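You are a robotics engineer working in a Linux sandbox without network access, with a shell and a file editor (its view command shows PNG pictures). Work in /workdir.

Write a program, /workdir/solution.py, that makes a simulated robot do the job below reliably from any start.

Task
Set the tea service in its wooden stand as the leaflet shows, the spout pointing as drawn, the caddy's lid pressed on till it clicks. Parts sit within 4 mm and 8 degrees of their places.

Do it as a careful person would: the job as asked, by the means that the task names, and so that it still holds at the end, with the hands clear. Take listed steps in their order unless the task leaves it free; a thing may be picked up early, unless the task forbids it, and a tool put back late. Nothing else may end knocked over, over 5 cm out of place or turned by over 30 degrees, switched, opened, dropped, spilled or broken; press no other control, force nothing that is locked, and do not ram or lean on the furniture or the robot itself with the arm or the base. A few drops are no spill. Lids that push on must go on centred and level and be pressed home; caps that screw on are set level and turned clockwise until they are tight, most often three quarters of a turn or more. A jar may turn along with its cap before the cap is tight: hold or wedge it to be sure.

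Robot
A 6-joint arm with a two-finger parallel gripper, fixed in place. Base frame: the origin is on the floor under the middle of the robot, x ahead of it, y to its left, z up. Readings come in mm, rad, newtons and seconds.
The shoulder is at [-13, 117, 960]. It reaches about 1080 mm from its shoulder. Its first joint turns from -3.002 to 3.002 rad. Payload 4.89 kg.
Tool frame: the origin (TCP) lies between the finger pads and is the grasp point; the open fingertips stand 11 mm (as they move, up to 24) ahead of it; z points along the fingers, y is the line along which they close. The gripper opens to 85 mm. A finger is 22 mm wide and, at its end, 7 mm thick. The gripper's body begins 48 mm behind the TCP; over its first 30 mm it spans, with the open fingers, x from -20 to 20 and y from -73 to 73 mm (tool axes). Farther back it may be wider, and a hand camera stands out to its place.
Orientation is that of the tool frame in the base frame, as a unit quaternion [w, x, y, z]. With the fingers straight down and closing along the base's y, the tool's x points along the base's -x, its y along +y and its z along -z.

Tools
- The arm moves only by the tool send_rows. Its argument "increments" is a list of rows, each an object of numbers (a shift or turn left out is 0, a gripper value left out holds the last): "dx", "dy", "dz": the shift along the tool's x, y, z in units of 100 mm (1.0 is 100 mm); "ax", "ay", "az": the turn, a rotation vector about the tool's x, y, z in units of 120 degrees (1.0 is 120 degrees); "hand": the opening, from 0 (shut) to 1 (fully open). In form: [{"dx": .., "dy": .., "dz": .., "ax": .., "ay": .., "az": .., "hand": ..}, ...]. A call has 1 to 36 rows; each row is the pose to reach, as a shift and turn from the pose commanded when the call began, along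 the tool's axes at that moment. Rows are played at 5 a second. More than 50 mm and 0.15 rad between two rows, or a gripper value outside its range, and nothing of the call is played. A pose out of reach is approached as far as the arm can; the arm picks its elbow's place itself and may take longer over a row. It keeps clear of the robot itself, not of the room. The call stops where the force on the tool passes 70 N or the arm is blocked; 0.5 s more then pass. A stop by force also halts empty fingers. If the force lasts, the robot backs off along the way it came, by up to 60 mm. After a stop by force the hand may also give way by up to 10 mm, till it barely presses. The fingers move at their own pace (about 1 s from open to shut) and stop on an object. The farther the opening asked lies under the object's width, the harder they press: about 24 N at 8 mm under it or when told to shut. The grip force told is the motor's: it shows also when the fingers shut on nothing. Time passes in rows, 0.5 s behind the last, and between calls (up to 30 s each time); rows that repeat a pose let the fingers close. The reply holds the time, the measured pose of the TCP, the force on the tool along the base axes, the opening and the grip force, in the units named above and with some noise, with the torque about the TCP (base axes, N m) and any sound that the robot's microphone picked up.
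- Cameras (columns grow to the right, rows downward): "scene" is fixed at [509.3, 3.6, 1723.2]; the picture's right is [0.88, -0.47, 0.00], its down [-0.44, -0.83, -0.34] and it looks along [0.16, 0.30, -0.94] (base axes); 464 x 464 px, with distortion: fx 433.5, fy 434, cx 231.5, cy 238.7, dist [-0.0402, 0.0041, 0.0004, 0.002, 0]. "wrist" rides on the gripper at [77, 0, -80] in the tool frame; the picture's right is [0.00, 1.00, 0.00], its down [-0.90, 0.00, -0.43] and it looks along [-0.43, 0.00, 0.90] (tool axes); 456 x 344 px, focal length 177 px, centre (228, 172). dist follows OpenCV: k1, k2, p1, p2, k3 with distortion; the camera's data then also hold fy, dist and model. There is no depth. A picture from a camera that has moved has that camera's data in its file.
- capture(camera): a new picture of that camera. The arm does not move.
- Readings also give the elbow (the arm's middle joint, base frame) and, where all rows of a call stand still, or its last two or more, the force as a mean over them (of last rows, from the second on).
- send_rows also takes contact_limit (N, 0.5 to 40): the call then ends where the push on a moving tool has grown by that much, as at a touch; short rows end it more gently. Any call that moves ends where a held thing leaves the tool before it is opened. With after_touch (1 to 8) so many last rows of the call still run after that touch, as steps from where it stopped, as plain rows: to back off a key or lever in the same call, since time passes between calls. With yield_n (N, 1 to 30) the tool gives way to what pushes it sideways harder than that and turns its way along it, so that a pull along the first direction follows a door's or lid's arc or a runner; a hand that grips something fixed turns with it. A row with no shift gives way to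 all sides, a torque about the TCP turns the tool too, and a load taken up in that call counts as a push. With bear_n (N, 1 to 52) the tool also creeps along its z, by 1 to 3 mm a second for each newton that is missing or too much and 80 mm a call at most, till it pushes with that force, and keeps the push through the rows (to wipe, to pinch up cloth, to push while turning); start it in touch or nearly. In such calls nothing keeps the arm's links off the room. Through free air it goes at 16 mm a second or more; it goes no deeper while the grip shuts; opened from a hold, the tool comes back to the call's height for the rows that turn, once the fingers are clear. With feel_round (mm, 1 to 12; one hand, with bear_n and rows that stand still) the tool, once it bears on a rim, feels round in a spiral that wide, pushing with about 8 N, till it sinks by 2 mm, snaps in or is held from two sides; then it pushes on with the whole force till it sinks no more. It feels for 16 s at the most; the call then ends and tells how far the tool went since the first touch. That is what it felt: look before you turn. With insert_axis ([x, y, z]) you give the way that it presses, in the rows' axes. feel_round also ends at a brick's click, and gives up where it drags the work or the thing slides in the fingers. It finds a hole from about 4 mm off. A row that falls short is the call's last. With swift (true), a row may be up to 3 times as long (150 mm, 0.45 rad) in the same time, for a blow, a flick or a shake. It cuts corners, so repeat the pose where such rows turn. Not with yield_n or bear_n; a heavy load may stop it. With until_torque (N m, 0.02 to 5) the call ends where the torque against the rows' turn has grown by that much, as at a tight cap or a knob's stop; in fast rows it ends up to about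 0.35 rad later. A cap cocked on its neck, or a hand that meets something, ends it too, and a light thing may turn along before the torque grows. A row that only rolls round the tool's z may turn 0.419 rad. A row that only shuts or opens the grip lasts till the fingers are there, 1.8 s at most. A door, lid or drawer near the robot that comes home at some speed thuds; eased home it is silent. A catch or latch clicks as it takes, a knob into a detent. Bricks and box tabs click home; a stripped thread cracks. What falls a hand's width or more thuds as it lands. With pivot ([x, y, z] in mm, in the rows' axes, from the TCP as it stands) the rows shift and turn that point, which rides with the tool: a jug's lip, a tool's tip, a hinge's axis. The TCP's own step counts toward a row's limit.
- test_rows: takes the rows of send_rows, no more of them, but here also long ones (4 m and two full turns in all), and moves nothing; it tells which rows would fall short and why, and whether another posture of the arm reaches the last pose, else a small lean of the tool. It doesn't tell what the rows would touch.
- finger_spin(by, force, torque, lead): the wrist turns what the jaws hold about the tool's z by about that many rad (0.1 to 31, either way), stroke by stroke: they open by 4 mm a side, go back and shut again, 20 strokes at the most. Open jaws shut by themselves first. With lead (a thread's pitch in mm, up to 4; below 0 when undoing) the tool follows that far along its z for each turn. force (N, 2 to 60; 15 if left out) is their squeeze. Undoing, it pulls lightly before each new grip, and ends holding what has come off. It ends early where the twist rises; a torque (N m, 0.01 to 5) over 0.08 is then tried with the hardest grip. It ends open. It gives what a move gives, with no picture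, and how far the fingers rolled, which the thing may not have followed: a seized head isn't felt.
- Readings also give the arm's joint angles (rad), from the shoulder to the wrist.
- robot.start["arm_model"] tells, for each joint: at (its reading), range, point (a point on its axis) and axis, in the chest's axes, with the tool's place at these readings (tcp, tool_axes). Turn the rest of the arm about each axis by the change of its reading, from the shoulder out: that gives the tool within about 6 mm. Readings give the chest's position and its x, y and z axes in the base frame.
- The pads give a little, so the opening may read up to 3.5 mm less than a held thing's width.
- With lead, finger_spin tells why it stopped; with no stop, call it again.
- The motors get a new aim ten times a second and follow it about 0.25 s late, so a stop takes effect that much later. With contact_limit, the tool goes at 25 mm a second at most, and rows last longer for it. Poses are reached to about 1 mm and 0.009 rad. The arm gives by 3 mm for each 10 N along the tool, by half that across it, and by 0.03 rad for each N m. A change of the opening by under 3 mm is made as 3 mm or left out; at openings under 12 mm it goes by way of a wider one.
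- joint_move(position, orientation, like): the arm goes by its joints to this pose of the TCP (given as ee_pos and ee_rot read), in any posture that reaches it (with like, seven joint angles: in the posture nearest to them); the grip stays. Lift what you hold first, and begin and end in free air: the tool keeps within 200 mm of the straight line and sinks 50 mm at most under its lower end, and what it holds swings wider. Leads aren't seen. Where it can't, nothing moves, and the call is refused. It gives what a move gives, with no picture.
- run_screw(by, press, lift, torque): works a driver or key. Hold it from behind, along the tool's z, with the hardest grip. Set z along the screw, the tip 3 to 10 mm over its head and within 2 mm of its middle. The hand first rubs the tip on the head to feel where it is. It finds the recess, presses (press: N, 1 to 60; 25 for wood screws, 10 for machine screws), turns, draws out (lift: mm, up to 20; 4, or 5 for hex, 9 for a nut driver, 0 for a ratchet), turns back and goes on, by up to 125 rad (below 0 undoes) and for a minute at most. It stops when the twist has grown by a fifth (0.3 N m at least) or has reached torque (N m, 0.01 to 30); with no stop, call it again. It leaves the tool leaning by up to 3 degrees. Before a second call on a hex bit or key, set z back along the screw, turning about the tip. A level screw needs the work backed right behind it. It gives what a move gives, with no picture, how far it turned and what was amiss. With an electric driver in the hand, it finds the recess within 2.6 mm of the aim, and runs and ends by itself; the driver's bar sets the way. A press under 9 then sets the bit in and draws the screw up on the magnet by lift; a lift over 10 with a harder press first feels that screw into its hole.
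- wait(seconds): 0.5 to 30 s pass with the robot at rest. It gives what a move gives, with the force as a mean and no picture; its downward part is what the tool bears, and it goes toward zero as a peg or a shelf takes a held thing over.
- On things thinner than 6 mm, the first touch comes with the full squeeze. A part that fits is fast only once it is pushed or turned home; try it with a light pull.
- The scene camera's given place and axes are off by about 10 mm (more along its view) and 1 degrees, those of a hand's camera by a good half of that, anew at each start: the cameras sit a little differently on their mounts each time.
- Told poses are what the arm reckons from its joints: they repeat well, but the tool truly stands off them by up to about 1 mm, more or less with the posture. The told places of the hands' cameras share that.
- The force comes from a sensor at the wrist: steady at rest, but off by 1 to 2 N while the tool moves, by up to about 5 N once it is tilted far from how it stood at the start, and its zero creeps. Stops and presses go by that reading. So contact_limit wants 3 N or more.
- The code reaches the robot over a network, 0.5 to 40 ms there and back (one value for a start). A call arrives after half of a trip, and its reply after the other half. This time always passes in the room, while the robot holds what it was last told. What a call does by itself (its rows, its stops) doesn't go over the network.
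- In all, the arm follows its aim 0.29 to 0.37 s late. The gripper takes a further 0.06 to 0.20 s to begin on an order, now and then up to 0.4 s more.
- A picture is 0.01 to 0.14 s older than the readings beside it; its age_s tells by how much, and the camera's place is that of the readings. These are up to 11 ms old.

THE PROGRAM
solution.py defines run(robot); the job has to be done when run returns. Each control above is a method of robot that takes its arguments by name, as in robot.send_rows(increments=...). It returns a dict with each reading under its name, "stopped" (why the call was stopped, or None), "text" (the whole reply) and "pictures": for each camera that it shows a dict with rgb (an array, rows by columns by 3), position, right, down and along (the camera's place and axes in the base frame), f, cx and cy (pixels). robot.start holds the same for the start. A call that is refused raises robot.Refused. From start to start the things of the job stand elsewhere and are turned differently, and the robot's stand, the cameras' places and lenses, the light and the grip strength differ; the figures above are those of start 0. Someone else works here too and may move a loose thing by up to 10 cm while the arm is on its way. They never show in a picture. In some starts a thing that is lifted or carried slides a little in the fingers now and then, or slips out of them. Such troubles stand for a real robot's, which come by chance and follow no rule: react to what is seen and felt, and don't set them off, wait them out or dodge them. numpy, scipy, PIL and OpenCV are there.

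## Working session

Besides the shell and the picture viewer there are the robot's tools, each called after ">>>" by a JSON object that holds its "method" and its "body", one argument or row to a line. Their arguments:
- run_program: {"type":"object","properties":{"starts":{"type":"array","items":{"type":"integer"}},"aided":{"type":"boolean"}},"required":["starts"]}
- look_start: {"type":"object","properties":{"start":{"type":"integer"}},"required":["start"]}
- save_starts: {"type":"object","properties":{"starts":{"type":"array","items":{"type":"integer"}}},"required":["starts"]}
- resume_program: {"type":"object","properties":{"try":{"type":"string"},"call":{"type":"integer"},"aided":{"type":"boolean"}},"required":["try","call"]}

Start 0 reads:
t: 0.0
ee_pos: [361.1, 347.3, 1010.5]
ee_rot: [0.0, 0.0, 1.0, -0.001]
contact_force: [0.0, 0.0, 0.0]
ft_torque: [0.0, 0.0, 0.0]
finger_gap: 85.3
grip_force: 0.0
joint angles: [0.562, -0.068, 0.0, 1.981, 1.911, 1.573, 0.562]
elbow: [32.1, -10.0, 1383.9]
chest position: [0.0, -0.1, 960.0]
chest axes: [[1.0, 0.0, 0.0], [0.0, 1.0, 0.0], [0.0, 0.0, 1.0]]
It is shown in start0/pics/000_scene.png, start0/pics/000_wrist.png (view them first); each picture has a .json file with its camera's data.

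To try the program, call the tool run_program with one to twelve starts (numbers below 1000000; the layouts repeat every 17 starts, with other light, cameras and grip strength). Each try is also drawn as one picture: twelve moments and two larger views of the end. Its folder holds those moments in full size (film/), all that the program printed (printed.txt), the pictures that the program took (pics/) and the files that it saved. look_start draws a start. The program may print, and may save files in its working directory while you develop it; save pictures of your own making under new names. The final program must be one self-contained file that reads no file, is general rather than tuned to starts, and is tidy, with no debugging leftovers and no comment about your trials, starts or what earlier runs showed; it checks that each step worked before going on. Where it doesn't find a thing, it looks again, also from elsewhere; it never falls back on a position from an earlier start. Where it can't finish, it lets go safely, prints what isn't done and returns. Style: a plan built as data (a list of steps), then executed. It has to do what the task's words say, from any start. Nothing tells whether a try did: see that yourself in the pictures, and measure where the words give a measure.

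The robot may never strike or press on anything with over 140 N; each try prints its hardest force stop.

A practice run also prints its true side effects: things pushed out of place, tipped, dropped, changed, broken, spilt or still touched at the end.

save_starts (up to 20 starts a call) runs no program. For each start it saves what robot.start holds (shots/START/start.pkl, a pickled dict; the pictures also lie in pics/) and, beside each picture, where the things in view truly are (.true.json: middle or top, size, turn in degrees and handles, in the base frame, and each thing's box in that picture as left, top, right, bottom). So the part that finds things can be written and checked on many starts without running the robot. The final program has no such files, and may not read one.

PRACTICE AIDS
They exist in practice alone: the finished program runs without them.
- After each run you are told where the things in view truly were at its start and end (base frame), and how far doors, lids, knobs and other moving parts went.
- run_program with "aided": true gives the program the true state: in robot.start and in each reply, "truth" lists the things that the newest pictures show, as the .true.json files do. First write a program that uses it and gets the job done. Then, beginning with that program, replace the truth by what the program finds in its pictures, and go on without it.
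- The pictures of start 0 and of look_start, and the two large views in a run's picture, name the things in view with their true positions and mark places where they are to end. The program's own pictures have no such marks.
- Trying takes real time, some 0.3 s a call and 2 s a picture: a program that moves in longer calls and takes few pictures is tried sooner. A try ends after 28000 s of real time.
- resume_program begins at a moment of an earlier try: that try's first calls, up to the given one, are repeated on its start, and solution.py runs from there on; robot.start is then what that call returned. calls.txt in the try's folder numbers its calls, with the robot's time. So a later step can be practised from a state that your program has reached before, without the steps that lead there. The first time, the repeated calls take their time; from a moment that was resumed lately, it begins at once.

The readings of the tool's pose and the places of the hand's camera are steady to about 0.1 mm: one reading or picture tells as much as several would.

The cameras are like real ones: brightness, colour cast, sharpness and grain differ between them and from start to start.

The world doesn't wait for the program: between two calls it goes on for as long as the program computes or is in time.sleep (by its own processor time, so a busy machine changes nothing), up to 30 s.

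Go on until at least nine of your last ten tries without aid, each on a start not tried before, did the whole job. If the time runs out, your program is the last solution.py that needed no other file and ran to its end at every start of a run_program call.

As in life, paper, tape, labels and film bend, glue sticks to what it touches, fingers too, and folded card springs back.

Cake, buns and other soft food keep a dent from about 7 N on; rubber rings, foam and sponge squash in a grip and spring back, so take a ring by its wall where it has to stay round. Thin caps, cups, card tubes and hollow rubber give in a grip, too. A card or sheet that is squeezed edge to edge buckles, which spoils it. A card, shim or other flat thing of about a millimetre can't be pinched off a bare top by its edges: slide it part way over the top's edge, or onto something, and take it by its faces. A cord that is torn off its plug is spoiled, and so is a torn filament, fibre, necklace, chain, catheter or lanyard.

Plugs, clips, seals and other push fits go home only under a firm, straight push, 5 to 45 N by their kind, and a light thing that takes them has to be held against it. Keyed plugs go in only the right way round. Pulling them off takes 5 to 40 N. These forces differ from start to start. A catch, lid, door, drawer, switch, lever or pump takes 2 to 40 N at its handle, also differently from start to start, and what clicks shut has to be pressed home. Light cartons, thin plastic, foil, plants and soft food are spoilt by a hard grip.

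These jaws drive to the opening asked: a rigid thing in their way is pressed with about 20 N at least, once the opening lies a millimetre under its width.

```bash
cd /workdir; ls -laR . | head -50; cat start0/pics/*.json; nproc; free -g; python3 -c "import cv2, scipy, numpy; print(cv2.__version__, scipy.__version__, numpy.__version__)"; pip list 2>/dev/null
```

```text
.:
total 16
drwxr-xr-x  4 agent agent 4096 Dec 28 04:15 .
drwxr-xr-x 22 root  root  4096 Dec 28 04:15 ..
drwxr-xr-x  2 agent agent 4096 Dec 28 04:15 pics
drwxr-xr-x  3 agent agent 4096 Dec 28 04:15 start0

./pics:
total 8
drwxr-xr-x 2 agent agent 4096 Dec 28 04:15 .
drwxr-xr-x 4 agent agent 4096 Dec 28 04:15 ..

./start0:
total 12
drwxr-xr-x 3 agent agent 4096 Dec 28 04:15 .
drwxr-xr-x 4 agent agent 4096 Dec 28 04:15 ..
drwxr-xr-x 2 agent agent 4096 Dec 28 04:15 pics

./start0/pics:
total 600
drwxr-xr-x 2 agent agent   4096 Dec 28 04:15 .
drwxr-xr-x 3 agent agent   4096 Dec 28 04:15 ..
-rw-r--r-- 1 agent agent    270 Jan  1  1970 000_scene.json
-rw-r--r-- 1 agent agent 361296 Jan  1  1970 000_scene.png
-rw-r--r-- 1 agent agent    195 Jan  1  1970 000_wrist.json
-rw-r--r-- 1 agent agent 231514 Jan  1  1970 000_wrist.png
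{"position": [509.3, 3.6, 1723.2], "right": [0.8829, -0.4696, 0.0], "down": [-0.4423, -0.8315, -0.336], "along": [0.1578, 0.2966, -0.9419], "f": 433.5, "cx": 231.5, "cy": 238.7, "fy": 434.0, "dist": [-0.0402, 0.0041, 0.0004, 0.002, 0], "model": "radial", "age_s": 0.081}{"position": [284.0, 347.5, 1090.8], "right": [-0.0012, 1.0, -0.0015], "down": [0.9025, 0.0017, 0.4308], "along": [0.4308, -0.0008, -0.9025], "f": 177.3, "cx": 228.0, "cy": 172.0, "age_s": 0.036}2
               total        used        free      shared  buff/cache   available
Mem:               3           0           3           0           0           3
Swap:              0           0           0
4.12.0 1.16.1 2.3.5
```

View /workdir/start0/pics/000_scene.png

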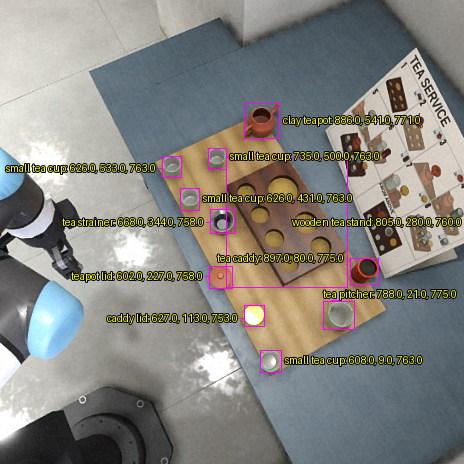

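View /workdir/start0/pics/000_wrist.png

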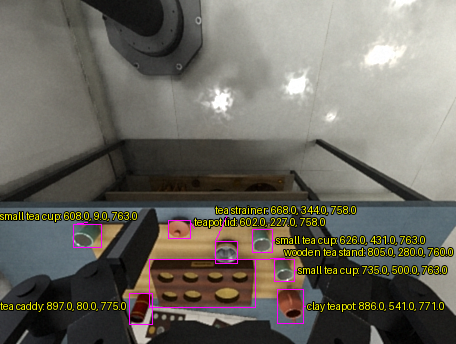

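>>> {"method": "save_starts", "body": {
  "starts": [0,1,2,3,4,5,6,7,8,9,10,11,12,13,14,15,16]
}}

```text
shots/0: start.pkl, pics/000_scene.true.json, pics/000_wrist.true.json
shots/1: start.pkl, pics/000_scene.true.json, pics/000_wrist.true.json
shots/2: start.pkl, pics/000_scene.true.json, pics/000_wrist.true.json
shots/3: start.pkl, pics/000_scene.true.json, pics/000_wrist.true.json
shots/4: start.pkl, pics/000_scene.true.json, pics/000_wrist.true.json
shots/5: start.pkl, pics/000_scene.true.json, pics/000_wrist.true.json
shots/6: start.pkl, pics/000_scene.true.json, pics/000_wrist.true.json
shots/7: start.pkl, pics/000_scene.true.json, pics/000_wrist.true.json
shots/8: start.pkl, pics/000_scene.true.json, pics/000_wrist.true.json
shots/9: start.pkl, pics/000_scene.true.json, pics/000_wrist.true.json
shots/10: start.pkl, pics/000_scene.true.json, pics/000_wrist.true.json
shots/11: start.pkl, pics/000_scene.true.json, pics/000_wrist.true.json
shots/12: start.pkl, pics/000_scene.true.json, pics/000_wrist.true.json
shots/13: start.pkl, pics/000_scene.true.json, pics/000_wrist.true.json
shots/14: start.pkl, pics/000_scene.true.json, pics/000_wrist.true.json
shots/15: start.pkl, pics/000_scene.true.json, pics/000_wrist.true.json
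shots/16: start.pkl, pics/000_scene.true.json, pics/000_wrist.true.json
```

>>> {"method": "look_start", "body": {
  "start": 1
}}

```text
t: 0.0
ee_pos: [564.4, 98.5, 1030.1]
ee_rot: [-0.001, 0.001, 1.0, 0.0]
contact_force: [0.0, 0.0, 0.0]
ft_torque: [0.0, 0.0, 0.0]
finger_gap: 85.2
grip_force: 0.1
joint angles: [-0.072, 0.049, 0.0, 1.81, 1.857, 1.571, -0.07]
elbow: [82.1, 5.1, 1384.0]
chest position: [0.0, -0.1, 959.9]
chest axes: [[1.0, 0.0, 0.0], [0.0, 1.0, 0.0], [0.0, 0.0, 1.0]]
pictures: runs/002_start1/pics/000_scene.png, runs/002_start1/pics/000_wrist.png
```

```bash
cd /workdir; ls -R shots/0 runs; cat shots/0/pics/000_scene.true.json; echo; python3 -c "
import pickle
d=pickle.load(open('shots/0/start.pkl','rb'))
for k,v in d.items():
    if k=='pictures':
        for c,p in v.items():
            print(c,{a:(b if a!='rgb' else b.shape) for a,b in p.items()})
    else: print(k,repr(v))
"
```

```text
runs:
002_start1

runs/002_start1:
pics

runs/002_start1/pics:
000_scene.json
000_scene.png
000_wrist.json
000_wrist.png

shots/0:
pics
start.pkl

shots/0/pics:
000_scene.json
000_scene.png
000_scene.true.json
000_wrist.json
000_wrist.png
000_wrist.true.json
{"time_s": 0.0, "things": [{"name": "wooden tea stand", "centre": [805.0, 280.0, 760.0], "size": [280.0, 170.0, 32.0], "yaw": -90.0, "tilt": 0, "foot_top_z": [744.0, 776.0], "box": [226, 157, 347, 287]}, {"name": "clay teapot", "centre": [886.0, 541.0, 771.0], "size": [123.0, 70.0, 53.0], "yaw": -166.0, "tilt": 0, "foot_top_z": [744.0, 797.0], "box": [244, 103, 279, 138]}, {"name": "tea pitcher", "centre": [788.0, 21.0, 775.0], "size": [55.0, 54.0, 62.0], "yaw": 151.0, "tilt": 0, "foot_top_z": [744.0, 806.0], "box": [323, 301, 354, 329]}, {"name": "tea caddy", "centre": [897.0, 80.0, 775.0], "size": [46.0, 46.0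, 62.0], "yaw": -53.0, "tilt": 0, "foot_top_z": [744.0, 806.0], "box": [350, 258, 378, 284]}, {"name": "small tea cup", "centre": [735.0, 500.0, 763.0], "size": [46.0, 45.0, 38.0], "yaw": -90.0, "tilt": 0, "foot_top_z": [744.0, 782.0], "box": [208, 148, 226, 169]}, {"name": "small tea cup", "centre": [626.0, 533.0, 763.0], "size": [46.0, 45.0, 38.0], "yaw": -4.0, "tilt": 0, "foot_top_z": [744.0, 782.0], "box": [162, 156, 181, 177]}, {"name": "small tea cup", "centre": [626.0, 431.0, 763.0], "size": [46.0, 45.0, 38.0], "yaw": -60.0, "tilt": 0, "foot_top_z": [744.0, 782.0], "box": [180, 188, 199, 210]}, {"name": "small tea cup", "centre": [608.0, 9.0, 763.0], "size": [46.0, 45.0, 38.0], "yaw": -170.0, "tilt": 0, "foot_top_z": [744.0, 782.0], "box": [260, 350, 281, 372]}, {"name": "teapot lid", "centre": [602.0, 227.0, 758.0], "size": [54.0, 54.0, 29.0], "yaw": 21.0, "tilt": 0, "foot_top_z": [744.0, 773.0], "box": [209, 266, 232, 288]}, {"name": "tea strainer", "centre": [668.0, 344.0, 758.0], "size": [58.0, 58.0, 29.0], "yaw": 14.0, "tilt": 0, "foot_top_z": [744.0, 773.0], "box": [210, 209, 234, 233]}, {"name": "caddy lid", "centre": [627.0, 113.0, 753.0], "size": [47.0, 47.0, 18.0], "yaw": -172.0, "tilt": 0, "foot_top_z": [744.0, 762.0], "box": [244, 305, 264, 326]}]}
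stopped None
text 't: 0.0\nee_pos: [361.1, 347.3, 1010.5]\nee_rot: [0.0, 0.0, 1.0, -0.001]\ncontact_force: [0.0, 0.0, 0.0]\nft_torque: [0.0, 0.0, 0.0]\nfinger_gap: 85.3\ngrip_force: 0.0\njoint angles: [0.562, -0.068, 0.0, 1.981, 1.911, 1.573, 0.562]\nelbow: [32.1, -10.0, 1383.9]\nchest position: [0.0, -0.1, 960.0]\nchest axes: [[1.0, 0.0, 0.0], [0.0, 1.0, 0.0], [0.0, 0.0, 1.0]]'
t 0.0
ee_pos [361.1, 347.3, 1010.5]
ee_rot [0.0, 0.0, 1.0, -0.001]
contact_force [0.0, 0.0, 0.0]
ft_torque [0.0, 0.0, 0.0]
finger_gap 85.3
grip_force 0.0
joint angles [0.562, -0.068, 0.0, 1.981, 1.911, 1.573, 0.562]
elbow [32.1, -10.0, 1383.9]
chest position [0.0, -0.1, 960.0]
chest axes [[1.0, 0.0, 0.0], [0.0, 1.0, 0.0], [0.0, 0.0, 1.0]]
scene {'position': array([ 509.3,    3.6, 1723.2]), 'right': array([ 0.8829, -0.4696,  0.    ]), 'down': array([-0.4423, -0.8315, -0.336 ]), 'along': array([ 0.1578,  0.2966, -0.9419]), 'f': 433.5, 'cx': 231.5, 'cy': 238.7, 'fy': 434.0, 'dist': array([-0.0402,  0.0041,  0.0004,  0.002 ,  0.    ]), 'model': 'radial', 'age_s': 0.081, 'rgb': (464, 464, 3)}
wrist {'position': array([ 284. ,  347.5, 1090.8]), 'right': array([-0.0012,  1.    , -0.0015]), 'down': array([0.9025, 0.0017, 0.4308]), 'along': array([ 4.308e-01, -8.000e-04, -9.025e-01]), 'f': 177.3, 'cx': 228.0, 'cy': 172.0, 'age_s': 0.036, 'rgb': (344, 456, 3)}
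arm_model {'at': [0.56147, -0.06859, 0.0, 1.98112, 1.91166, 1.57184, 0.56182], 'range': [[-2.96706, 2.96706], [-1.65806, 1.95477], [0.0, 0.0], [0.03491, 2.86234], [-1.15192, 4.76475], [-2.96706, 2.96706], [-3.05433, 3.05433]], 'point': [[60.0, 0.0, 0.0], [-13.5, 116.8, 0.0], [-13.5, 116.8, 0.0], [31.6, -9.6, 424.0], [344.2, 187.0, 292.7], [276.6, 294.5, 292.7], [361.3, 347.6, 192.6]], 'axis': [[0.0, 0.0, 1.0], [-0.5324, 0.8465, 0.0], [0.0, 0.0, 0.0], [-0.5324, 0.8465, 0.0], [0.5324, -0.8465, 0.0], [-0.8465, -0.5324, 0.0008], [-0.0002, -0.0013, -1.0]], 'slides': [False, False, False, False, False, False, False], 'tcp': [361.3, 347.5, 50.5], 'tool_axes': [[-1.0, 0.0004, 0.0002], [0.0004, 1.0, -0.0013], [-0.0002, -0.0013, -1.0]]}
```

View /workdir/runs/002_start1/pics/000_scene.png

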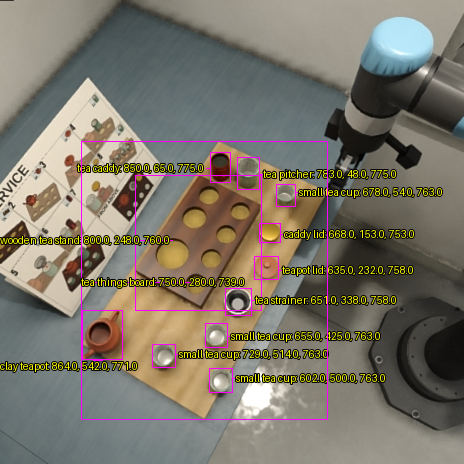

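```bash
cd /workdir; mkdir -p tmp; cat > tmp/mont.py <<'E'
import cv2, numpy as np, sys
def mont(files, cols, scale=1, out='tmp/m.png', labels=None):
    ims=[cv2.imread(f) if isinstance(f,str) else f for f in files]
    ims=[cv2.resize(i,None,fx=scale,fy=scale,interpolation=cv2.INTER_CUBIC) for i in ims]
    h=max(i.shape[0] for i in ims); w=max(i.shape[1] for i in ims)
    rows=(len(ims)+cols-1)//cols
    M=np.zeros((rows*h,cols*w,3),np.uint8)
    for k,i in enumerate(ims):
        i=i.copy()
        if labels: cv2.putText(i,str(labels[k]),(5,20),0,0.6,(0,0,255),2)
        M[k//cols*h:k//cols*h+i.shape[0],k%cols*w:k%cols*w+i.shape[1]]=i
    cv2.imwrite(out,M)
E
python3 -c "
import sys; sys.path.insert(0,'tmp')
from mont import *
mont([f'shots/{i}/pics/000_scene.png' for i in range(9)],3,1,'tmp/m0.png',list(range(9)))
mont([f'shots/{i}/pics/000_scene.png' for i in range(9,17)],3,1,'tmp/m1.png',list(range(9,17)))
mont([f'shots/{i}/pics/000_wrist.png' for i in range(17)],4,1,'tmp/m2.png',list(range(17)))
"
python3 -c "
import json,pickle
for i in range(17):
    d=pickle.load(open(f'shots/{i}/start.pkl','rb'))
    print(i,d['ee_pos'],d['ee_rot'],d['chest position'],d['pictures']['scene']['position'],d['pictures']['scene']['f'],d['pictures']['scene']['rgb'].shape,d['pictures']['wrist']['f'],d['pictures']['wrist']['rgb'].shape, d['pictures']['wrist'].get('dist'))
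    T={}
    for c in ['scene','wrist']:
        for t in json.load(open(f'shots/{i}/pics/000_{c}.true.json'))['things']:
            T[(t['name'],tuple(t['centre']))]=t
    for t in T.values(): print('   ',t['name'],t['centre'],t['size'],t['yaw'],t['foot_top_z'], {k:v for k,v in t.items() if k not in ('name','centre','size','yaw','foot_top_z','box','tilt')})
"
```

```text
0 [361.1, 347.3, 1010.5] [0.0, 0.0, 1.0, -0.001] [0.0, -0.1, 960.0] [ 509.3    3.6 1723.2] 433.5 (464, 464, 3) 177.3 (344, 456, 3) None
    wooden tea stand [805.0, 280.0, 760.0] [280.0, 170.0, 32.0] -90.0 [744.0, 776.0] {}
    clay teapot [886.0, 541.0, 771.0] [123.0, 70.0, 53.0] -166.0 [744.0, 797.0] {}
    tea pitcher [788.0, 21.0, 775.0] [55.0, 54.0, 62.0] 151.0 [744.0, 806.0] {}
    tea caddy [897.0, 80.0, 775.0] [46.0, 46.0, 62.0] -53.0 [744.0, 806.0] {}
    small tea cup [735.0, 500.0, 763.0] [46.0, 45.0, 38.0] -90.0 [744.0, 782.0] {}
    small tea cup [626.0, 533.0, 763.0] [46.0, 45.0, 38.0] -4.0 [744.0, 782.0] {}
    small tea cup [626.0, 431.0, 763.0] [46.0, 45.0, 38.0] -60.0 [744.0, 782.0] {}
    small tea cup [608.0, 9.0, 763.0] [46.0, 45.0, 38.0] -170.0 [744.0, 782.0] {}
    teapot lid [602.0, 227.0, 758.0] [54.0, 54.0, 29.0] 21.0 [744.0, 773.0] {}
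    tea strainer [668.0, 344.0, 758.0] [58.0, 58.0, 29.0] 14.0 [744.0, 773.0] {}
    caddy lid [627.0, 113.0, 753.0] [47.0, 47.0, 18.0] -172.0 [744.0, 762.0] {}
1 [564.4, 98.5, 1030.1] [-0.001, 0.001, 1.0, 0.0] [0.0, -0.1, 959.9] [ 540.5  568.7 1705.1] 448.1 (464, 464, 3) 177.3 (344, 456, 3) None
    wooden tea stand [800.0, 248.0, 760.0] [280.0, 170.0, 32.0] -90.0 [744.0, 776.0] {}
    clay teapot [864.0, 542.0, 771.0] [123.0, 70.0, 53.0] -90.0 [744.0, 797.0] {}
    tea pitcher [783.0, 48.0, 775.0] [55.0, 54.0, 62.0] -6.0 [744.0, 806.0] {}
    tea caddy [850.0, 65.0, 775.0] [46.0, 46.0, 62.0] -90.0 [744.0, 806.0] {}
    small tea cup [729.0, 514.0, 763.0] [46.0, 45.0, 38.0] -135.0 [744.0, 782.0] {}
    small tea cup [602.0, 500.0, 763.0] [46.0, 45.0, 38.0] -74.0 [744.0, 782.0] {}
    small tea cup [655.0, 425.0, 763.0] [46.0, 45.0, 38.0] -90.0 [744.0, 782.0] {}
    small tea cup [678.0, 54.0, 763.0] [46.0, 45.0, 38.0] -147.0 [744.0, 782.0] {}
    teapot lid [635.0, 232.0, 758.0] [54.0, 54.0, 29.0] 101.0 [744.0, 773.0] {}
    tea strainer [651.0, 338.0, 758.0] [58.0, 58.0, 29.0] 149.0 [744.0, 773.0] {}
    caddy lid [668.0, 153.0, 753.0] [47.0, 47.0, 18.0] -84.0 [744.0, 762.0] {}
    tea things board [750.0, 280.0, 739.0] [600.0, 310.0, 9.0] -90.0 [735.0, 744.0] {}
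2 [525.4, 244.5, 1083.8] [0.001, -0.001, 1.0, 0.0] [-0.1, 0.1, 959.8] [ 525.2  188.8 1739.1] 447.1 (464, 464, 3) 177.3 (344, 456, 3) None
    wooden tea stand [777.0, 255.0, 760.0] [280.0, 170.0, 32.0] -99.0 [744.0, 776.0] {}
    clay teapot [778.0, 505.0, 771.0] [123.0, 70.0, 53.0] -90.0 [744.0, 797.0] {}
    tea pitcher [717.0, 55.0, 775.0] [55.0, 54.0, 62.0] -100.0 [744.0, 806.0] {}
    tea caddy [809.0, 36.0, 775.0] [46.0, 46.0, 62.0] 155.0 [744.0, 806.0] {}
    small tea cup [676.0, 478.0, 763.0] [46.0, 45.0, 38.0] -69.0 [744.0, 782.0] {}
    small tea cup [508.0, 501.0, 756.0] [46.0, 45.0, 38.0] -79.0 [723.0, 789.0] {}
    small tea cup [558.0, 424.0, 763.0] [46.0, 45.0, 38.0] 93.0 [744.0, 782.0] {}
    small tea cup [636.0, 16.0, 763.0] [46.0, 45.0, 38.0] 101.0 [744.0, 782.0] {}
    teapot lid [600.0, 230.0, 758.0] [54.0, 54.0, 29.0] -90.0 [744.0, 773.0] {}
    tea strainer [570.0, 320.0, 758.0] [58.0, 58.0, 29.0] 165.0 [744.0, 773.0] {}
    caddy lid [553.0, 145.0, 753.0] [47.0, 47.0, 18.0] -120.0 [744.0, 762.0] {}
    tea things board [699.0, 275.0, 739.0] [600.0, 310.0, 9.0] -90.0 [735.0, 744.0] {}
3 [269.7, 489.8, 1001.1] [0.0, 0.0, 1.0, 0.0] [-0.1, -0.0, 960.2] [ 481.7  232.5 1786. ] 451.7 (464, 464, 3) 177.3 (344, 456, 3) None
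    wooden tea stand [755.0, 280.0, 760.0] [280.0, 170.0, 32.0] -90.0 [744.0, 776.0] {}
    clay teapot [840.0, 588.0, 769.0] [123.0, 70.0, 53.0] -122.0 [723.0, 816.0] {}
    tea pitcher [714.0, 92.0, 775.0] [55.0, 54.0, 62.0] -90.0 [744.0, 806.0] {}
    tea caddy [795.0, 28.0, 775.0] [46.0, 46.0, 62.0] 120.0 [744.0, 806.0] {}
    small tea cup [685.0, 500.0, 763.0] [46.0, 45.0, 38.0] -90.0 [744.0, 782.0] {}
    small tea cup [561.0, 577.0, 763.0] [46.0, 45.0, 38.0] -69.0 [744.0, 782.0] {}
    small tea cup [565.0, 434.0, 763.0] [46.0, 45.0, 38.0] 151.0 [744.0, 782.0] {}
    small tea cup [564.0, 25.0, 763.0] [46.0, 45.0, 38.0] 78.0 [744.0, 782.0] {}
    teapot lid [620.0, 201.0, 758.0] [54.0, 54.0, 29.0] -29.0 [744.0, 773.0] {}
    tea strainer [600.0, 295.0, 758.0] [58.0, 58.0, 29.0] 177.0 [744.0, 773.0] {}
    caddy lid [538.0, 107.0, 751.0] [47.0, 47.0, 18.0] -83.0 [731.0, 770.0] {}
4 [560.0, -24.2, 1047.3] [0.0, 0.0, 1.0, 0.0] [0.1, 0.1, 960.0] [ 431.4   38.2 1779.9] 433.4 (464, 464, 3) 177.3 (344, 456, 3) None
    wooden tea stand [662.0, 338.0, 760.0] [280.0, 170.0, 32.0] -92.0 [744.0, 776.0] {}
    clay teapot [753.0, 643.0, 769.0] [123.0, 70.0, 53.0] -33.0 [725.0, 814.0] {}
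    tea pitcher [571.0, 88.0, 775.0] [55.0, 54.0, 62.0] -51.0 [744.0, 806.0] {}
    tea caddy [688.0, 89.0, 775.0] [46.0, 46.0, 62.0] 149.0 [744.0, 806.0] {}
    small tea cup [566.0, 546.0, 763.0] [46.0, 45.0, 38.0] -97.0 [744.0, 782.0] {}
    small tea cup [494.0, 566.0, 763.0] [46.0, 45.0, 38.0] 177.0 [744.0, 782.0] {}
    small tea cup [487.0, 498.0, 763.0] [46.0, 45.0, 38.0] -5.0 [744.0, 782.0] {}
    small tea cup [479.0, 134.0, 763.0] [46.0, 45.0, 38.0] -124.0 [744.0, 782.0] {}
    teapot lid [492.0, 303.0, 758.0] [54.0, 54.0, 29.0] 27.0 [744.0, 773.0] {}
    tea strainer [509.0, 392.0, 758.0] [58.0, 58.0, 29.0] -92.0 [744.0, 773.0] {}
    caddy lid [496.0, 211.0, 753.0] [47.0, 47.0, 18.0] -125.0 [744.0, 762.0] {}
5 [557.4, -65.2, 1021.1] [0.0, 0.0, 1.0, 0.0] [-0.0, -0.1, 960.1] [ 596.2   92.  1787.4] 493.7 (464, 464, 3) 177.3 (344, 456, 3) None
    wooden tea stand [818.0, 70.0, 760.0] [280.0, 170.0, 32.0] -88.0 [744.0, 776.0] {}
    clay teapot [858.0, 320.0, 771.0] [123.0, 70.0, 53.0] -167.0 [744.0, 797.0] {}
    tea pitcher [602.0, -188.0, 772.0] [55.0, 54.0, 62.0] 173.0 [732.0, 811.0] {}
    tea caddy [868.0, -162.0, 775.0] [46.0, 46.0, 62.0] 39.0 [744.0, 806.0] {}
    small tea cup [564.0, 228.0, 756.0] [46.0, 45.0, 38.0] -84.0 [732.0, 780.0] {}
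    small tea cup [616.0, 333.0, 763.0] [46.0, 45.0, 38.0] -124.0 [744.0, 782.0] {}
    small tea cup [742.0, 316.0, 763.0] [46.0, 45.0, 38.0] -163.0 [744.0, 782.0] {}
    small tea cup [753.0, -127.0, 763.0] [46.0, 45.0, 38.0] 23.0 [744.0, 782.0] {}
    teapot lid [665.0, 20.0, 758.0] [54.0, 54.0, 29.0] -88.0 [744.0, 773.0] {}
    tea strainer [683.0, 102.0, 758.0] [58.0, 58.0, 29.0] -70.0 [744.0, 773.0] {}
    caddy lid [635.0, -53.0, 753.0] [47.0, 47.0, 18.0] 89.0 [744.0, 762.0] {}
    tea things board [763.0, 68.0, 739.0] [600.0, 310.0, 9.0] -88.0 [735.0, 744.0] {}
6 [530.5, -180.5, 991.8] [0.0, 0.0, 1.0, 0.0] [0.1, 0.0, 960.2] [ 497.9  230.7 1843.7] 541.8 (464, 464, 3) 177.3 (344, 456, 3) None
    wooden tea stand [757.0, 324.0, 760.0] [280.0, 170.0, 32.0] -86.0 [744.0, 776.0] {}
    clay teapot [835.0, 565.0, 771.0] [123.0, 70.0, 53.0] -84.0 [744.0, 797.0] {}
    tea pitcher [733.0, 115.0, 775.0] [55.0, 54.0, 62.0] 106.0 [744.0, 806.0] {}
    tea caddy [851.0, 135.0, 775.0] [46.0, 46.0, 62.0] -171.0 [744.0, 806.0] {}
    small tea cup [673.0, 539.0, 763.0] [46.0, 45.0, 38.0] -86.0 [744.0, 782.0] {}
    small tea cup [583.0, 572.0, 763.0] [46.0, 45.0, 38.0] -124.0 [744.0, 782.0] {}
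    small tea cup [568.0, 433.0, 763.0] [46.0, 45.0, 38.0] 5.0 [744.0, 782.0] {}
    small tea cup [599.0, 44.0, 763.0] [46.0, 45.0, 38.0] -9.0 [744.0, 782.0] {}
    teapot lid [629.0, 226.0, 758.0] [54.0, 54.0, 29.0] -97.0 [744.0, 773.0] {}
    tea strainer [548.0, 349.0, 758.0] [58.0, 58.0, 29.0] 110.0 [744.0, 773.0] {}
    caddy lid [633.0, 150.0, 753.0] [47.0, 47.0, 18.0] -174.0 [744.0, 762.0] {}
7 [578.9, -44.6, 1037.9] [0.0, 0.0, 1.0, 0.0] [0.2, 0.0, 959.9] [ 458.2  113.1 1775.2] 409.2 (464, 464, 3) 177.3 (344, 456, 3) None
    wooden tea stand [776.0, 287.0, 760.0] [280.0, 170.0, 32.0] -89.0 [744.0, 776.0] {}
    clay teapot [841.0, 521.0, 771.0] [123.0, 70.0, 53.0] -109.0 [744.0, 797.0] {}
    tea pitcher [590.0, -9.0, 775.0] [55.0, 54.0, 62.0] -108.0 [744.0, 806.0] {}
    tea caddy [816.0, 51.0, 775.0] [46.0, 46.0, 62.0] -156.0 [744.0, 806.0] {}
    small tea cup [677.0, 523.0, 763.0] [46.0, 45.0, 38.0] -162.0 [744.0, 782.0] {}
    small tea cup [545.0, 538.0, 759.0] [46.0, 45.0, 38.0] 38.0 [729.0, 788.0] {}
    small tea cup [577.0, 447.0, 763.0] [46.0, 45.0, 38.0] 90.0 [744.0, 782.0] {}
    small tea cup [581.0, 75.0, 763.0] [46.0, 45.0, 38.0] 71.0 [744.0, 782.0] {}
    teapot lid [555.0, 247.0, 755.0] [54.0, 54.0, 29.0] 83.0 [731.0, 779.0] {}
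    tea strainer [628.0, 357.0, 758.0] [58.0, 58.0, 29.0] -80.0 [744.0, 773.0] {}
    caddy lid [717.0, 22.0, 753.0] [47.0, 47.0, 18.0] -89.0 [744.0, 762.0] {}
8 [201.1, 435.8, 1094.8] [0.0, 0.0, 1.0, -0.001] [-0.0, -0.1, 960.2] [ 441.8  273.  1832.8] 435.6 (464, 464, 3) 177.3 (344, 456, 3) None
    wooden tea stand [759.0, 307.0, 760.0] [280.0, 170.0, 32.0] -96.0 [744.0, 776.0] {}
    clay teapot [826.0, 592.0, 771.0] [123.0, 70.0, 53.0] -58.0 [744.0, 797.0] {}
    tea pitcher [705.0, 105.0, 775.0] [55.0, 54.0, 62.0] -90.0 [744.0, 806.0] {}
    tea caddy [793.0, 95.0, 775.0] [46.0, 46.0, 62.0] 147.0 [744.0, 806.0] {}
    small tea cup [607.0, 564.0, 763.0] [46.0, 45.0, 38.0] -102.0 [744.0, 782.0] {}
    small tea cup [551.0, 645.0, 759.0] [46.0, 45.0, 38.0] 4.0 [732.0, 785.0] {}
    small tea cup [717.0, 525.0, 763.0] [46.0, 45.0, 38.0] -98.0 [744.0, 782.0] {}
    small tea cup [633.0, 66.0, 763.0] [46.0, 45.0, 38.0] -26.0 [744.0, 782.0] {}
    teapot lid [551.0, 76.0, 758.0] [54.0, 54.0, 29.0] 125.0 [744.0, 773.0] {}
    tea strainer [578.0, 396.0, 758.0] [58.0, 58.0, 29.0] -137.0 [744.0, 773.0] {}
    caddy lid [573.0, 177.0, 753.0] [47.0, 47.0, 18.0] -137.0 [744.0, 762.0] {}
9 [477.2, 284.9, 1008.9] [0.0, 0.0, 1.0, 0.0] [0.0, 0.0, 960.0] [ 512.1  474.  1762.2] 427.6 (464, 464, 3) 177.3 (344, 456, 3) None
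    wooden tea stand [799.0, 212.0, 760.0] [280.0, 170.0, 32.0] 87.0 [744.0, 776.0] {}
    clay teapot [780.0, 459.0, 771.0] [123.0, 70.0, 53.0] -90.0 [744.0, 797.0] {}
    tea pitcher [621.0, 64.0, 775.0] [55.0, 54.0, 62.0] -168.0 [744.0, 806.0] {}
    tea caddy [779.0, -14.0, 775.0] [46.0, 46.0, 62.0] 88.0 [744.0, 806.0] {}
    small tea cup [854.0, 525.0, 763.0] [46.0, 45.0, 38.0] -171.0 [744.0, 782.0] {}
    small tea cup [509.0, 471.0, 756.0] [46.0, 45.0, 38.0] -92.0 [725.0, 787.0] {}
    small tea cup [618.0, 348.0, 763.0] [46.0, 45.0, 38.0] -90.0 [744.0, 782.0] {}
    small tea cup [629.0, -34.0, 763.0] [46.0, 45.0, 38.0] -50.0 [744.0, 782.0] {}
    teapot lid [551.0, 156.0, 758.0] [54.0, 54.0, 29.0] 122.0 [744.0, 773.0] {}
    tea strainer [600.0, 280.0, 758.0] [58.0, 58.0, 29.0] -90.0 [744.0, 773.0] {}
    caddy lid [666.0, 157.0, 753.0] [47.0, 47.0, 18.0] 83.0 [744.0, 762.0] {}
    tea things board [700.0, 230.0, 739.0] [600.0, 310.0, 9.0] -90.0 [735.0, 744.0] {}
10 [328.0, 497.7, 1090.5] [0.0, -0.001, 1.0, 0.0] [0.0, -0.2, 960.0] [ 509.3  356.5 1788.4] 492.7 (464, 464, 3) 177.3 (344, 456, 3) None
    wooden tea stand [755.0, 330.0, 760.0] [280.0, 170.0, 32.0] -90.0 [744.0, 776.0] {}
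    clay teapot [840.0, 560.0, 771.0] [123.0, 70.0, 53.0] 121.0 [744.0, 797.0] {}
    tea pitcher [872.0, 108.0, 771.0] [55.0, 54.0, 62.0] 107.0 [732.0, 811.0] {}
    tea caddy [781.0, 139.0, 775.0] [46.0, 46.0, 62.0] -62.0 [744.0, 806.0] {}
    small tea cup [655.0, 560.0, 763.0] [46.0, 45.0, 38.0] 15.0 [744.0, 782.0] {}
    small tea cup [575.0, 590.0, 763.0] [46.0, 45.0, 38.0] 148.0 [744.0, 782.0] {}
    small tea cup [584.0, 515.0, 763.0] [46.0, 45.0, 38.0] -89.0 [744.0, 782.0] {}
    small tea cup [534.0, 24.0, 759.0] [46.0, 45.0, 38.0] 18.0 [730.0, 789.0] {}
    teapot lid [600.0, 285.0, 758.0] [54.0, 54.0, 29.0] -90.0 [744.0, 773.0] {}
    tea strainer [575.0, 388.0, 758.0] [58.0, 58.0, 29.0] 143.0 [744.0, 773.0] {}
    caddy lid [683.0, 113.0, 753.0] [47.0, 47.0, 18.0] -142.0 [744.0, 762.0] {}
11 [601.2, 139.8, 1075.3] [0.0, -0.001, 1.0, 0.0] [0.0, -0.0, 960.1] [ 431.3  458.2 1720.1] 451.8 (464, 464, 3) 177.3 (344, 456, 3) None
    wooden tea stand [705.0, 230.0, 760.0] [280.0, 170.0, 32.0] -90.0 [744.0, 776.0] {}
    clay teapot [773.0, 470.0, 771.0] [123.0, 70.0, 53.0] 88.0 [744.0, 797.0] {}
    tea pitcher [646.0, -42.0, 775.0] [55.0, 54.0, 62.0] -125.0 [744.0, 806.0] {}
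    tea caddy [751.0, -22.0, 775.0] [46.0, 46.0, 62.0] -108.0 [744.0, 806.0] {}
    small tea cup [619.0, 481.0, 763.0] [46.0, 45.0, 38.0] 115.0 [744.0, 782.0] {}
    small tea cup [506.0, 478.0, 763.0] [46.0, 45.0, 38.0] -5.0 [744.0, 782.0] {}
    small tea cup [570.0, 355.0, 763.0] [46.0, 45.0, 38.0] 148.0 [744.0, 782.0] {}
    small tea cup [483.0, 11.0, 759.0] [46.0, 45.0, 38.0] -104.0 [730.0, 789.0] {}
    teapot lid [514.0, 179.0, 758.0] [54.0, 54.0, 29.0] -14.0 [744.0, 773.0] {}
    tea strainer [517.0, 270.0, 758.0] [58.0, 58.0, 29.0] 157.0 [744.0, 773.0] {}
    caddy lid [563.0, 0.0, 753.0] [47.0, 47.0, 18.0] -8.0 [744.0, 762.0] {}
    tea things board [650.0, 230.0, 739.0] [600.0, 310.0, 9.0] -90.0 [735.0, 744.0] {}
12 [392.7, 385.6, 1055.0] [0.0, 0.0, 1.0, 0.0] [0.1, -0.2, 960.0] [ 546.9  692.3 1718.7] 465.4 (464, 464, 3) 177.3 (344, 456, 3) None
    wooden tea stand [755.0, 330.0, 760.0] [280.0, 170.0, 32.0] -90.0 [744.0, 776.0] {}
    clay teapot [843.0, 610.0, 771.0] [123.0, 70.0, 53.0] -118.0 [744.0, 797.0] {}
    tea pitcher [699.0, 74.0, 775.0] [55.0, 54.0, 62.0] -110.0 [744.0, 806.0] {}
    tea caddy [845.0, 94.0, 775.0] [46.0, 46.0, 62.0] 40.0 [744.0, 806.0] {}
    small tea cup [741.0, 541.0, 763.0] [46.0, 45.0, 38.0] 106.0 [744.0, 782.0] {}
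    small tea cup [509.0, 609.0, 756.0] [46.0, 45.0, 38.0] 100.0 [723.0, 789.0] {}
    small tea cup [571.0, 513.0, 763.0] [46.0, 45.0, 38.0] 58.0 [744.0, 782.0] {}
    small tea cup [556.0, 72.0, 763.0] [46.0, 45.0, 38.0] -91.0 [744.0, 782.0] {}
    teapot lid [600.0, 285.0, 758.0] [54.0, 54.0, 29.0] -90.0 [744.0, 773.0] {}
    tea strainer [590.0, 367.0, 758.0] [58.0, 58.0, 29.0] -9.0 [744.0, 773.0] {}
    caddy lid [565.0, 207.0, 753.0] [47.0, 47.0, 18.0] 28.0 [744.0, 762.0] {}
    tea things board [700.0, 330.0, 739.0] [600.0, 310.0, 9.0] -90.0 [735.0, 744.0] {}
13 [296.1, 490.6, 1067.3] [0.0, 0.0, 1.0, -0.001] [-0.0, 0.1, 960.0] [ 508.5  191.1 1823.5] 477.5 (464, 464, 3) 177.3 (344, 456, 3) None
    wooden tea stand [825.0, 210.0, 760.0] [280.0, 170.0, 32.0] 99.0 [744.0, 776.0] {}
    clay teapot [908.0, 478.0, 771.0] [123.0, 70.0, 53.0] 164.0 [744.0, 797.0] {}
    tea pitcher [626.0, 32.0, 775.0] [55.0, 54.0, 62.0] 174.0 [744.0, 806.0] {}
    tea caddy [886.0, 9.0, 775.0] [46.0, 46.0, 62.0] -57.0 [744.0, 806.0] {}
    small tea cup [788.0, 402.0, 763.0] [46.0, 45.0, 38.0] 92.0 [744.0, 782.0] {}
    small tea cup [615.0, 485.0, 763.0] [46.0, 45.0, 38.0] -15.0 [744.0, 782.0] {}
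    small tea cup [671.0, 375.0, 763.0] [46.0, 45.0, 38.0] 88.0 [744.0, 782.0] {}
    small tea cup [589.0, -39.0, 759.0] [46.0, 45.0, 38.0] -165.0 [730.0, 788.0] {}
    teapot lid [662.0, 187.0, 758.0] [54.0, 54.0, 29.0] -122.0 [744.0, 773.0] {}
    tea strainer [582.0, 316.0, 755.0] [58.0, 58.0, 29.0] -165.0 [720.0, 791.0] {}
    caddy lid [619.0, 105.0, 753.0] [47.0, 47.0, 18.0] 62.0 [744.0, 762.0] {}
14 [522.7, 254.4, 1070.9] [-0.001, 0.0, 1.0, 0.0] [0.2, -0.1, 959.9] [ 548.3  693.8 1759.7] 445.9 (464, 464, 3) 177.3 (344, 456, 3) None
    wooden tea stand [705.0, 330.0, 760.0] [280.0, 170.0, 32.0] -90.0 [744.0, 776.0] {}
    clay teapot [796.0, 642.0, 768.0] [123.0, 70.0, 53.0] -36.0 [726.0, 810.0] {}
    tea pitcher [481.0, 135.0, 772.0] [55.0, 54.0, 62.0] 50.0 [730.0, 814.0] {}
    tea caddy [733.0, 74.0, 775.0] [46.0, 46.0, 62.0] -89.0 [744.0, 806.0] {}
    small tea cup [458.0, 594.0, 756.0] [46.0, 45.0, 38.0] 111.0 [727.0, 785.0] {}
    small tea cup [574.0, 568.0, 763.0] [46.0, 45.0, 38.0] -173.0 [744.0, 782.0] {}
    small tea cup [521.0, 488.0, 763.0] [46.0, 45.0, 38.0] -160.0 [744.0, 782.0] {}
    small tea cup [584.0, 82.0, 763.0] [46.0, 45.0, 38.0] 46.0 [744.0, 782.0] {}
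    teapot lid [483.0, 272.0, 755.0] [54.0, 54.0, 29.0] -70.0 [730.0, 780.0] {}
    tea strainer [570.0, 380.0, 758.0] [58.0, 58.0, 29.0] 108.0 [744.0, 773.0] {}
    caddy lid [575.0, 163.0, 753.0] [47.0, 47.0, 18.0] 26.0 [744.0, 762.0] {}
    tea things board [650.0, 330.0, 739.0] [600.0, 310.0, 9.0] -90.0 [735.0, 744.0] {}
15 [560.4, 4.8, 1095.2] [0.0, 0.0, 1.0, 0.0] [0.0, 0.0, 960.0] [ 510.4  125.  1754.3] 414.1 (464, 464, 3) 177.3 (344, 456, 3) None
    wooden tea stand [810.0, 337.0, 760.0] [280.0, 170.0, 32.0] -91.0 [744.0, 776.0] {}
    clay teapot [858.0, 582.0, 771.0] [123.0, 70.0, 53.0] 102.0 [744.0, 797.0] {}
    tea pitcher [775.0, 143.0, 775.0] [55.0, 54.0, 62.0] 86.0 [744.0, 806.0] {}
    tea caddy [895.0, 136.0, 775.0] [46.0, 46.0, 62.0] -36.0 [744.0, 806.0] {}
    small tea cup [744.0, 584.0, 763.0] [46.0, 45.0, 38.0] 110.0 [744.0, 782.0] {}
    small tea cup [664.0, 552.0, 763.0] [46.0, 45.0, 38.0] -158.0 [744.0, 782.0] {}
    small tea cup [588.0, 460.0, 759.0] [46.0, 45.0, 38.0] -59.0 [729.0, 788.0] {}
    small tea cup [609.0, 88.0, 763.0] [46.0, 45.0, 38.0] -146.0 [744.0, 782.0] {}
    teapot lid [658.0, 271.0, 758.0] [54.0, 54.0, 29.0] -71.0 [744.0, 773.0] {}
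    tea strainer [614.0, 631.0, 758.0] [58.0, 58.0, 29.0] 171.0 [744.0, 773.0] {}
    caddy lid [653.0, 199.0, 753.0] [47.0, 47.0, 18.0] -91.0 [744.0, 762.0] {}
16 [261.9, 358.1, 1041.5] [0.0, 0.0, 1.0, 0.0] [-0.0, 0.0, 960.0] [ 492.   363.  1779.7] 439.1 (464, 464, 3) 177.3 (344, 456, 3) None
    wooden tea stand [805.0, 330.0, 760.0] [280.0, 170.0, 32.0] -90.0 [744.0, 776.0] {}
    clay teapot [830.0, 559.0, 771.0] [123.0, 70.0, 53.0] -90.0 [744.0, 797.0] {}
    tea pitcher [828.0, 73.0, 775.0] [55.0, 54.0, 62.0] -35.0 [744.0, 806.0] {}
    tea caddy [681.0, 138.0, 775.0] [46.0, 46.0, 62.0] 117.0 [744.0, 806.0] {}
    small tea cup [681.0, 544.0, 763.0] [46.0, 45.0, 38.0] -69.0 [744.0, 782.0] {}
    small tea cup [560.0, 573.0, 756.0] [46.0, 45.0, 38.0] 87.0 [723.0, 789.0] {}
    small tea cup [598.0, 469.0, 763.0] [46.0, 45.0, 38.0] -137.0 [744.0, 782.0] {}
    small tea cup [560.0, 110.0, 756.0] [46.0, 45.0, 38.0] -85.0 [723.0, 789.0] {}
    teapot lid [663.0, 289.0, 758.0] [54.0, 54.0, 29.0] -59.0 [744.0, 773.0] {}
    tea strainer [597.0, 380.0, 758.0] [58.0, 58.0, 29.0] 52.0 [744.0, 773.0] {}
    caddy lid [598.0, 199.0, 753.0] [47.0, 47.0, 18.0] -59.0 [744.0, 762.0] {}
```

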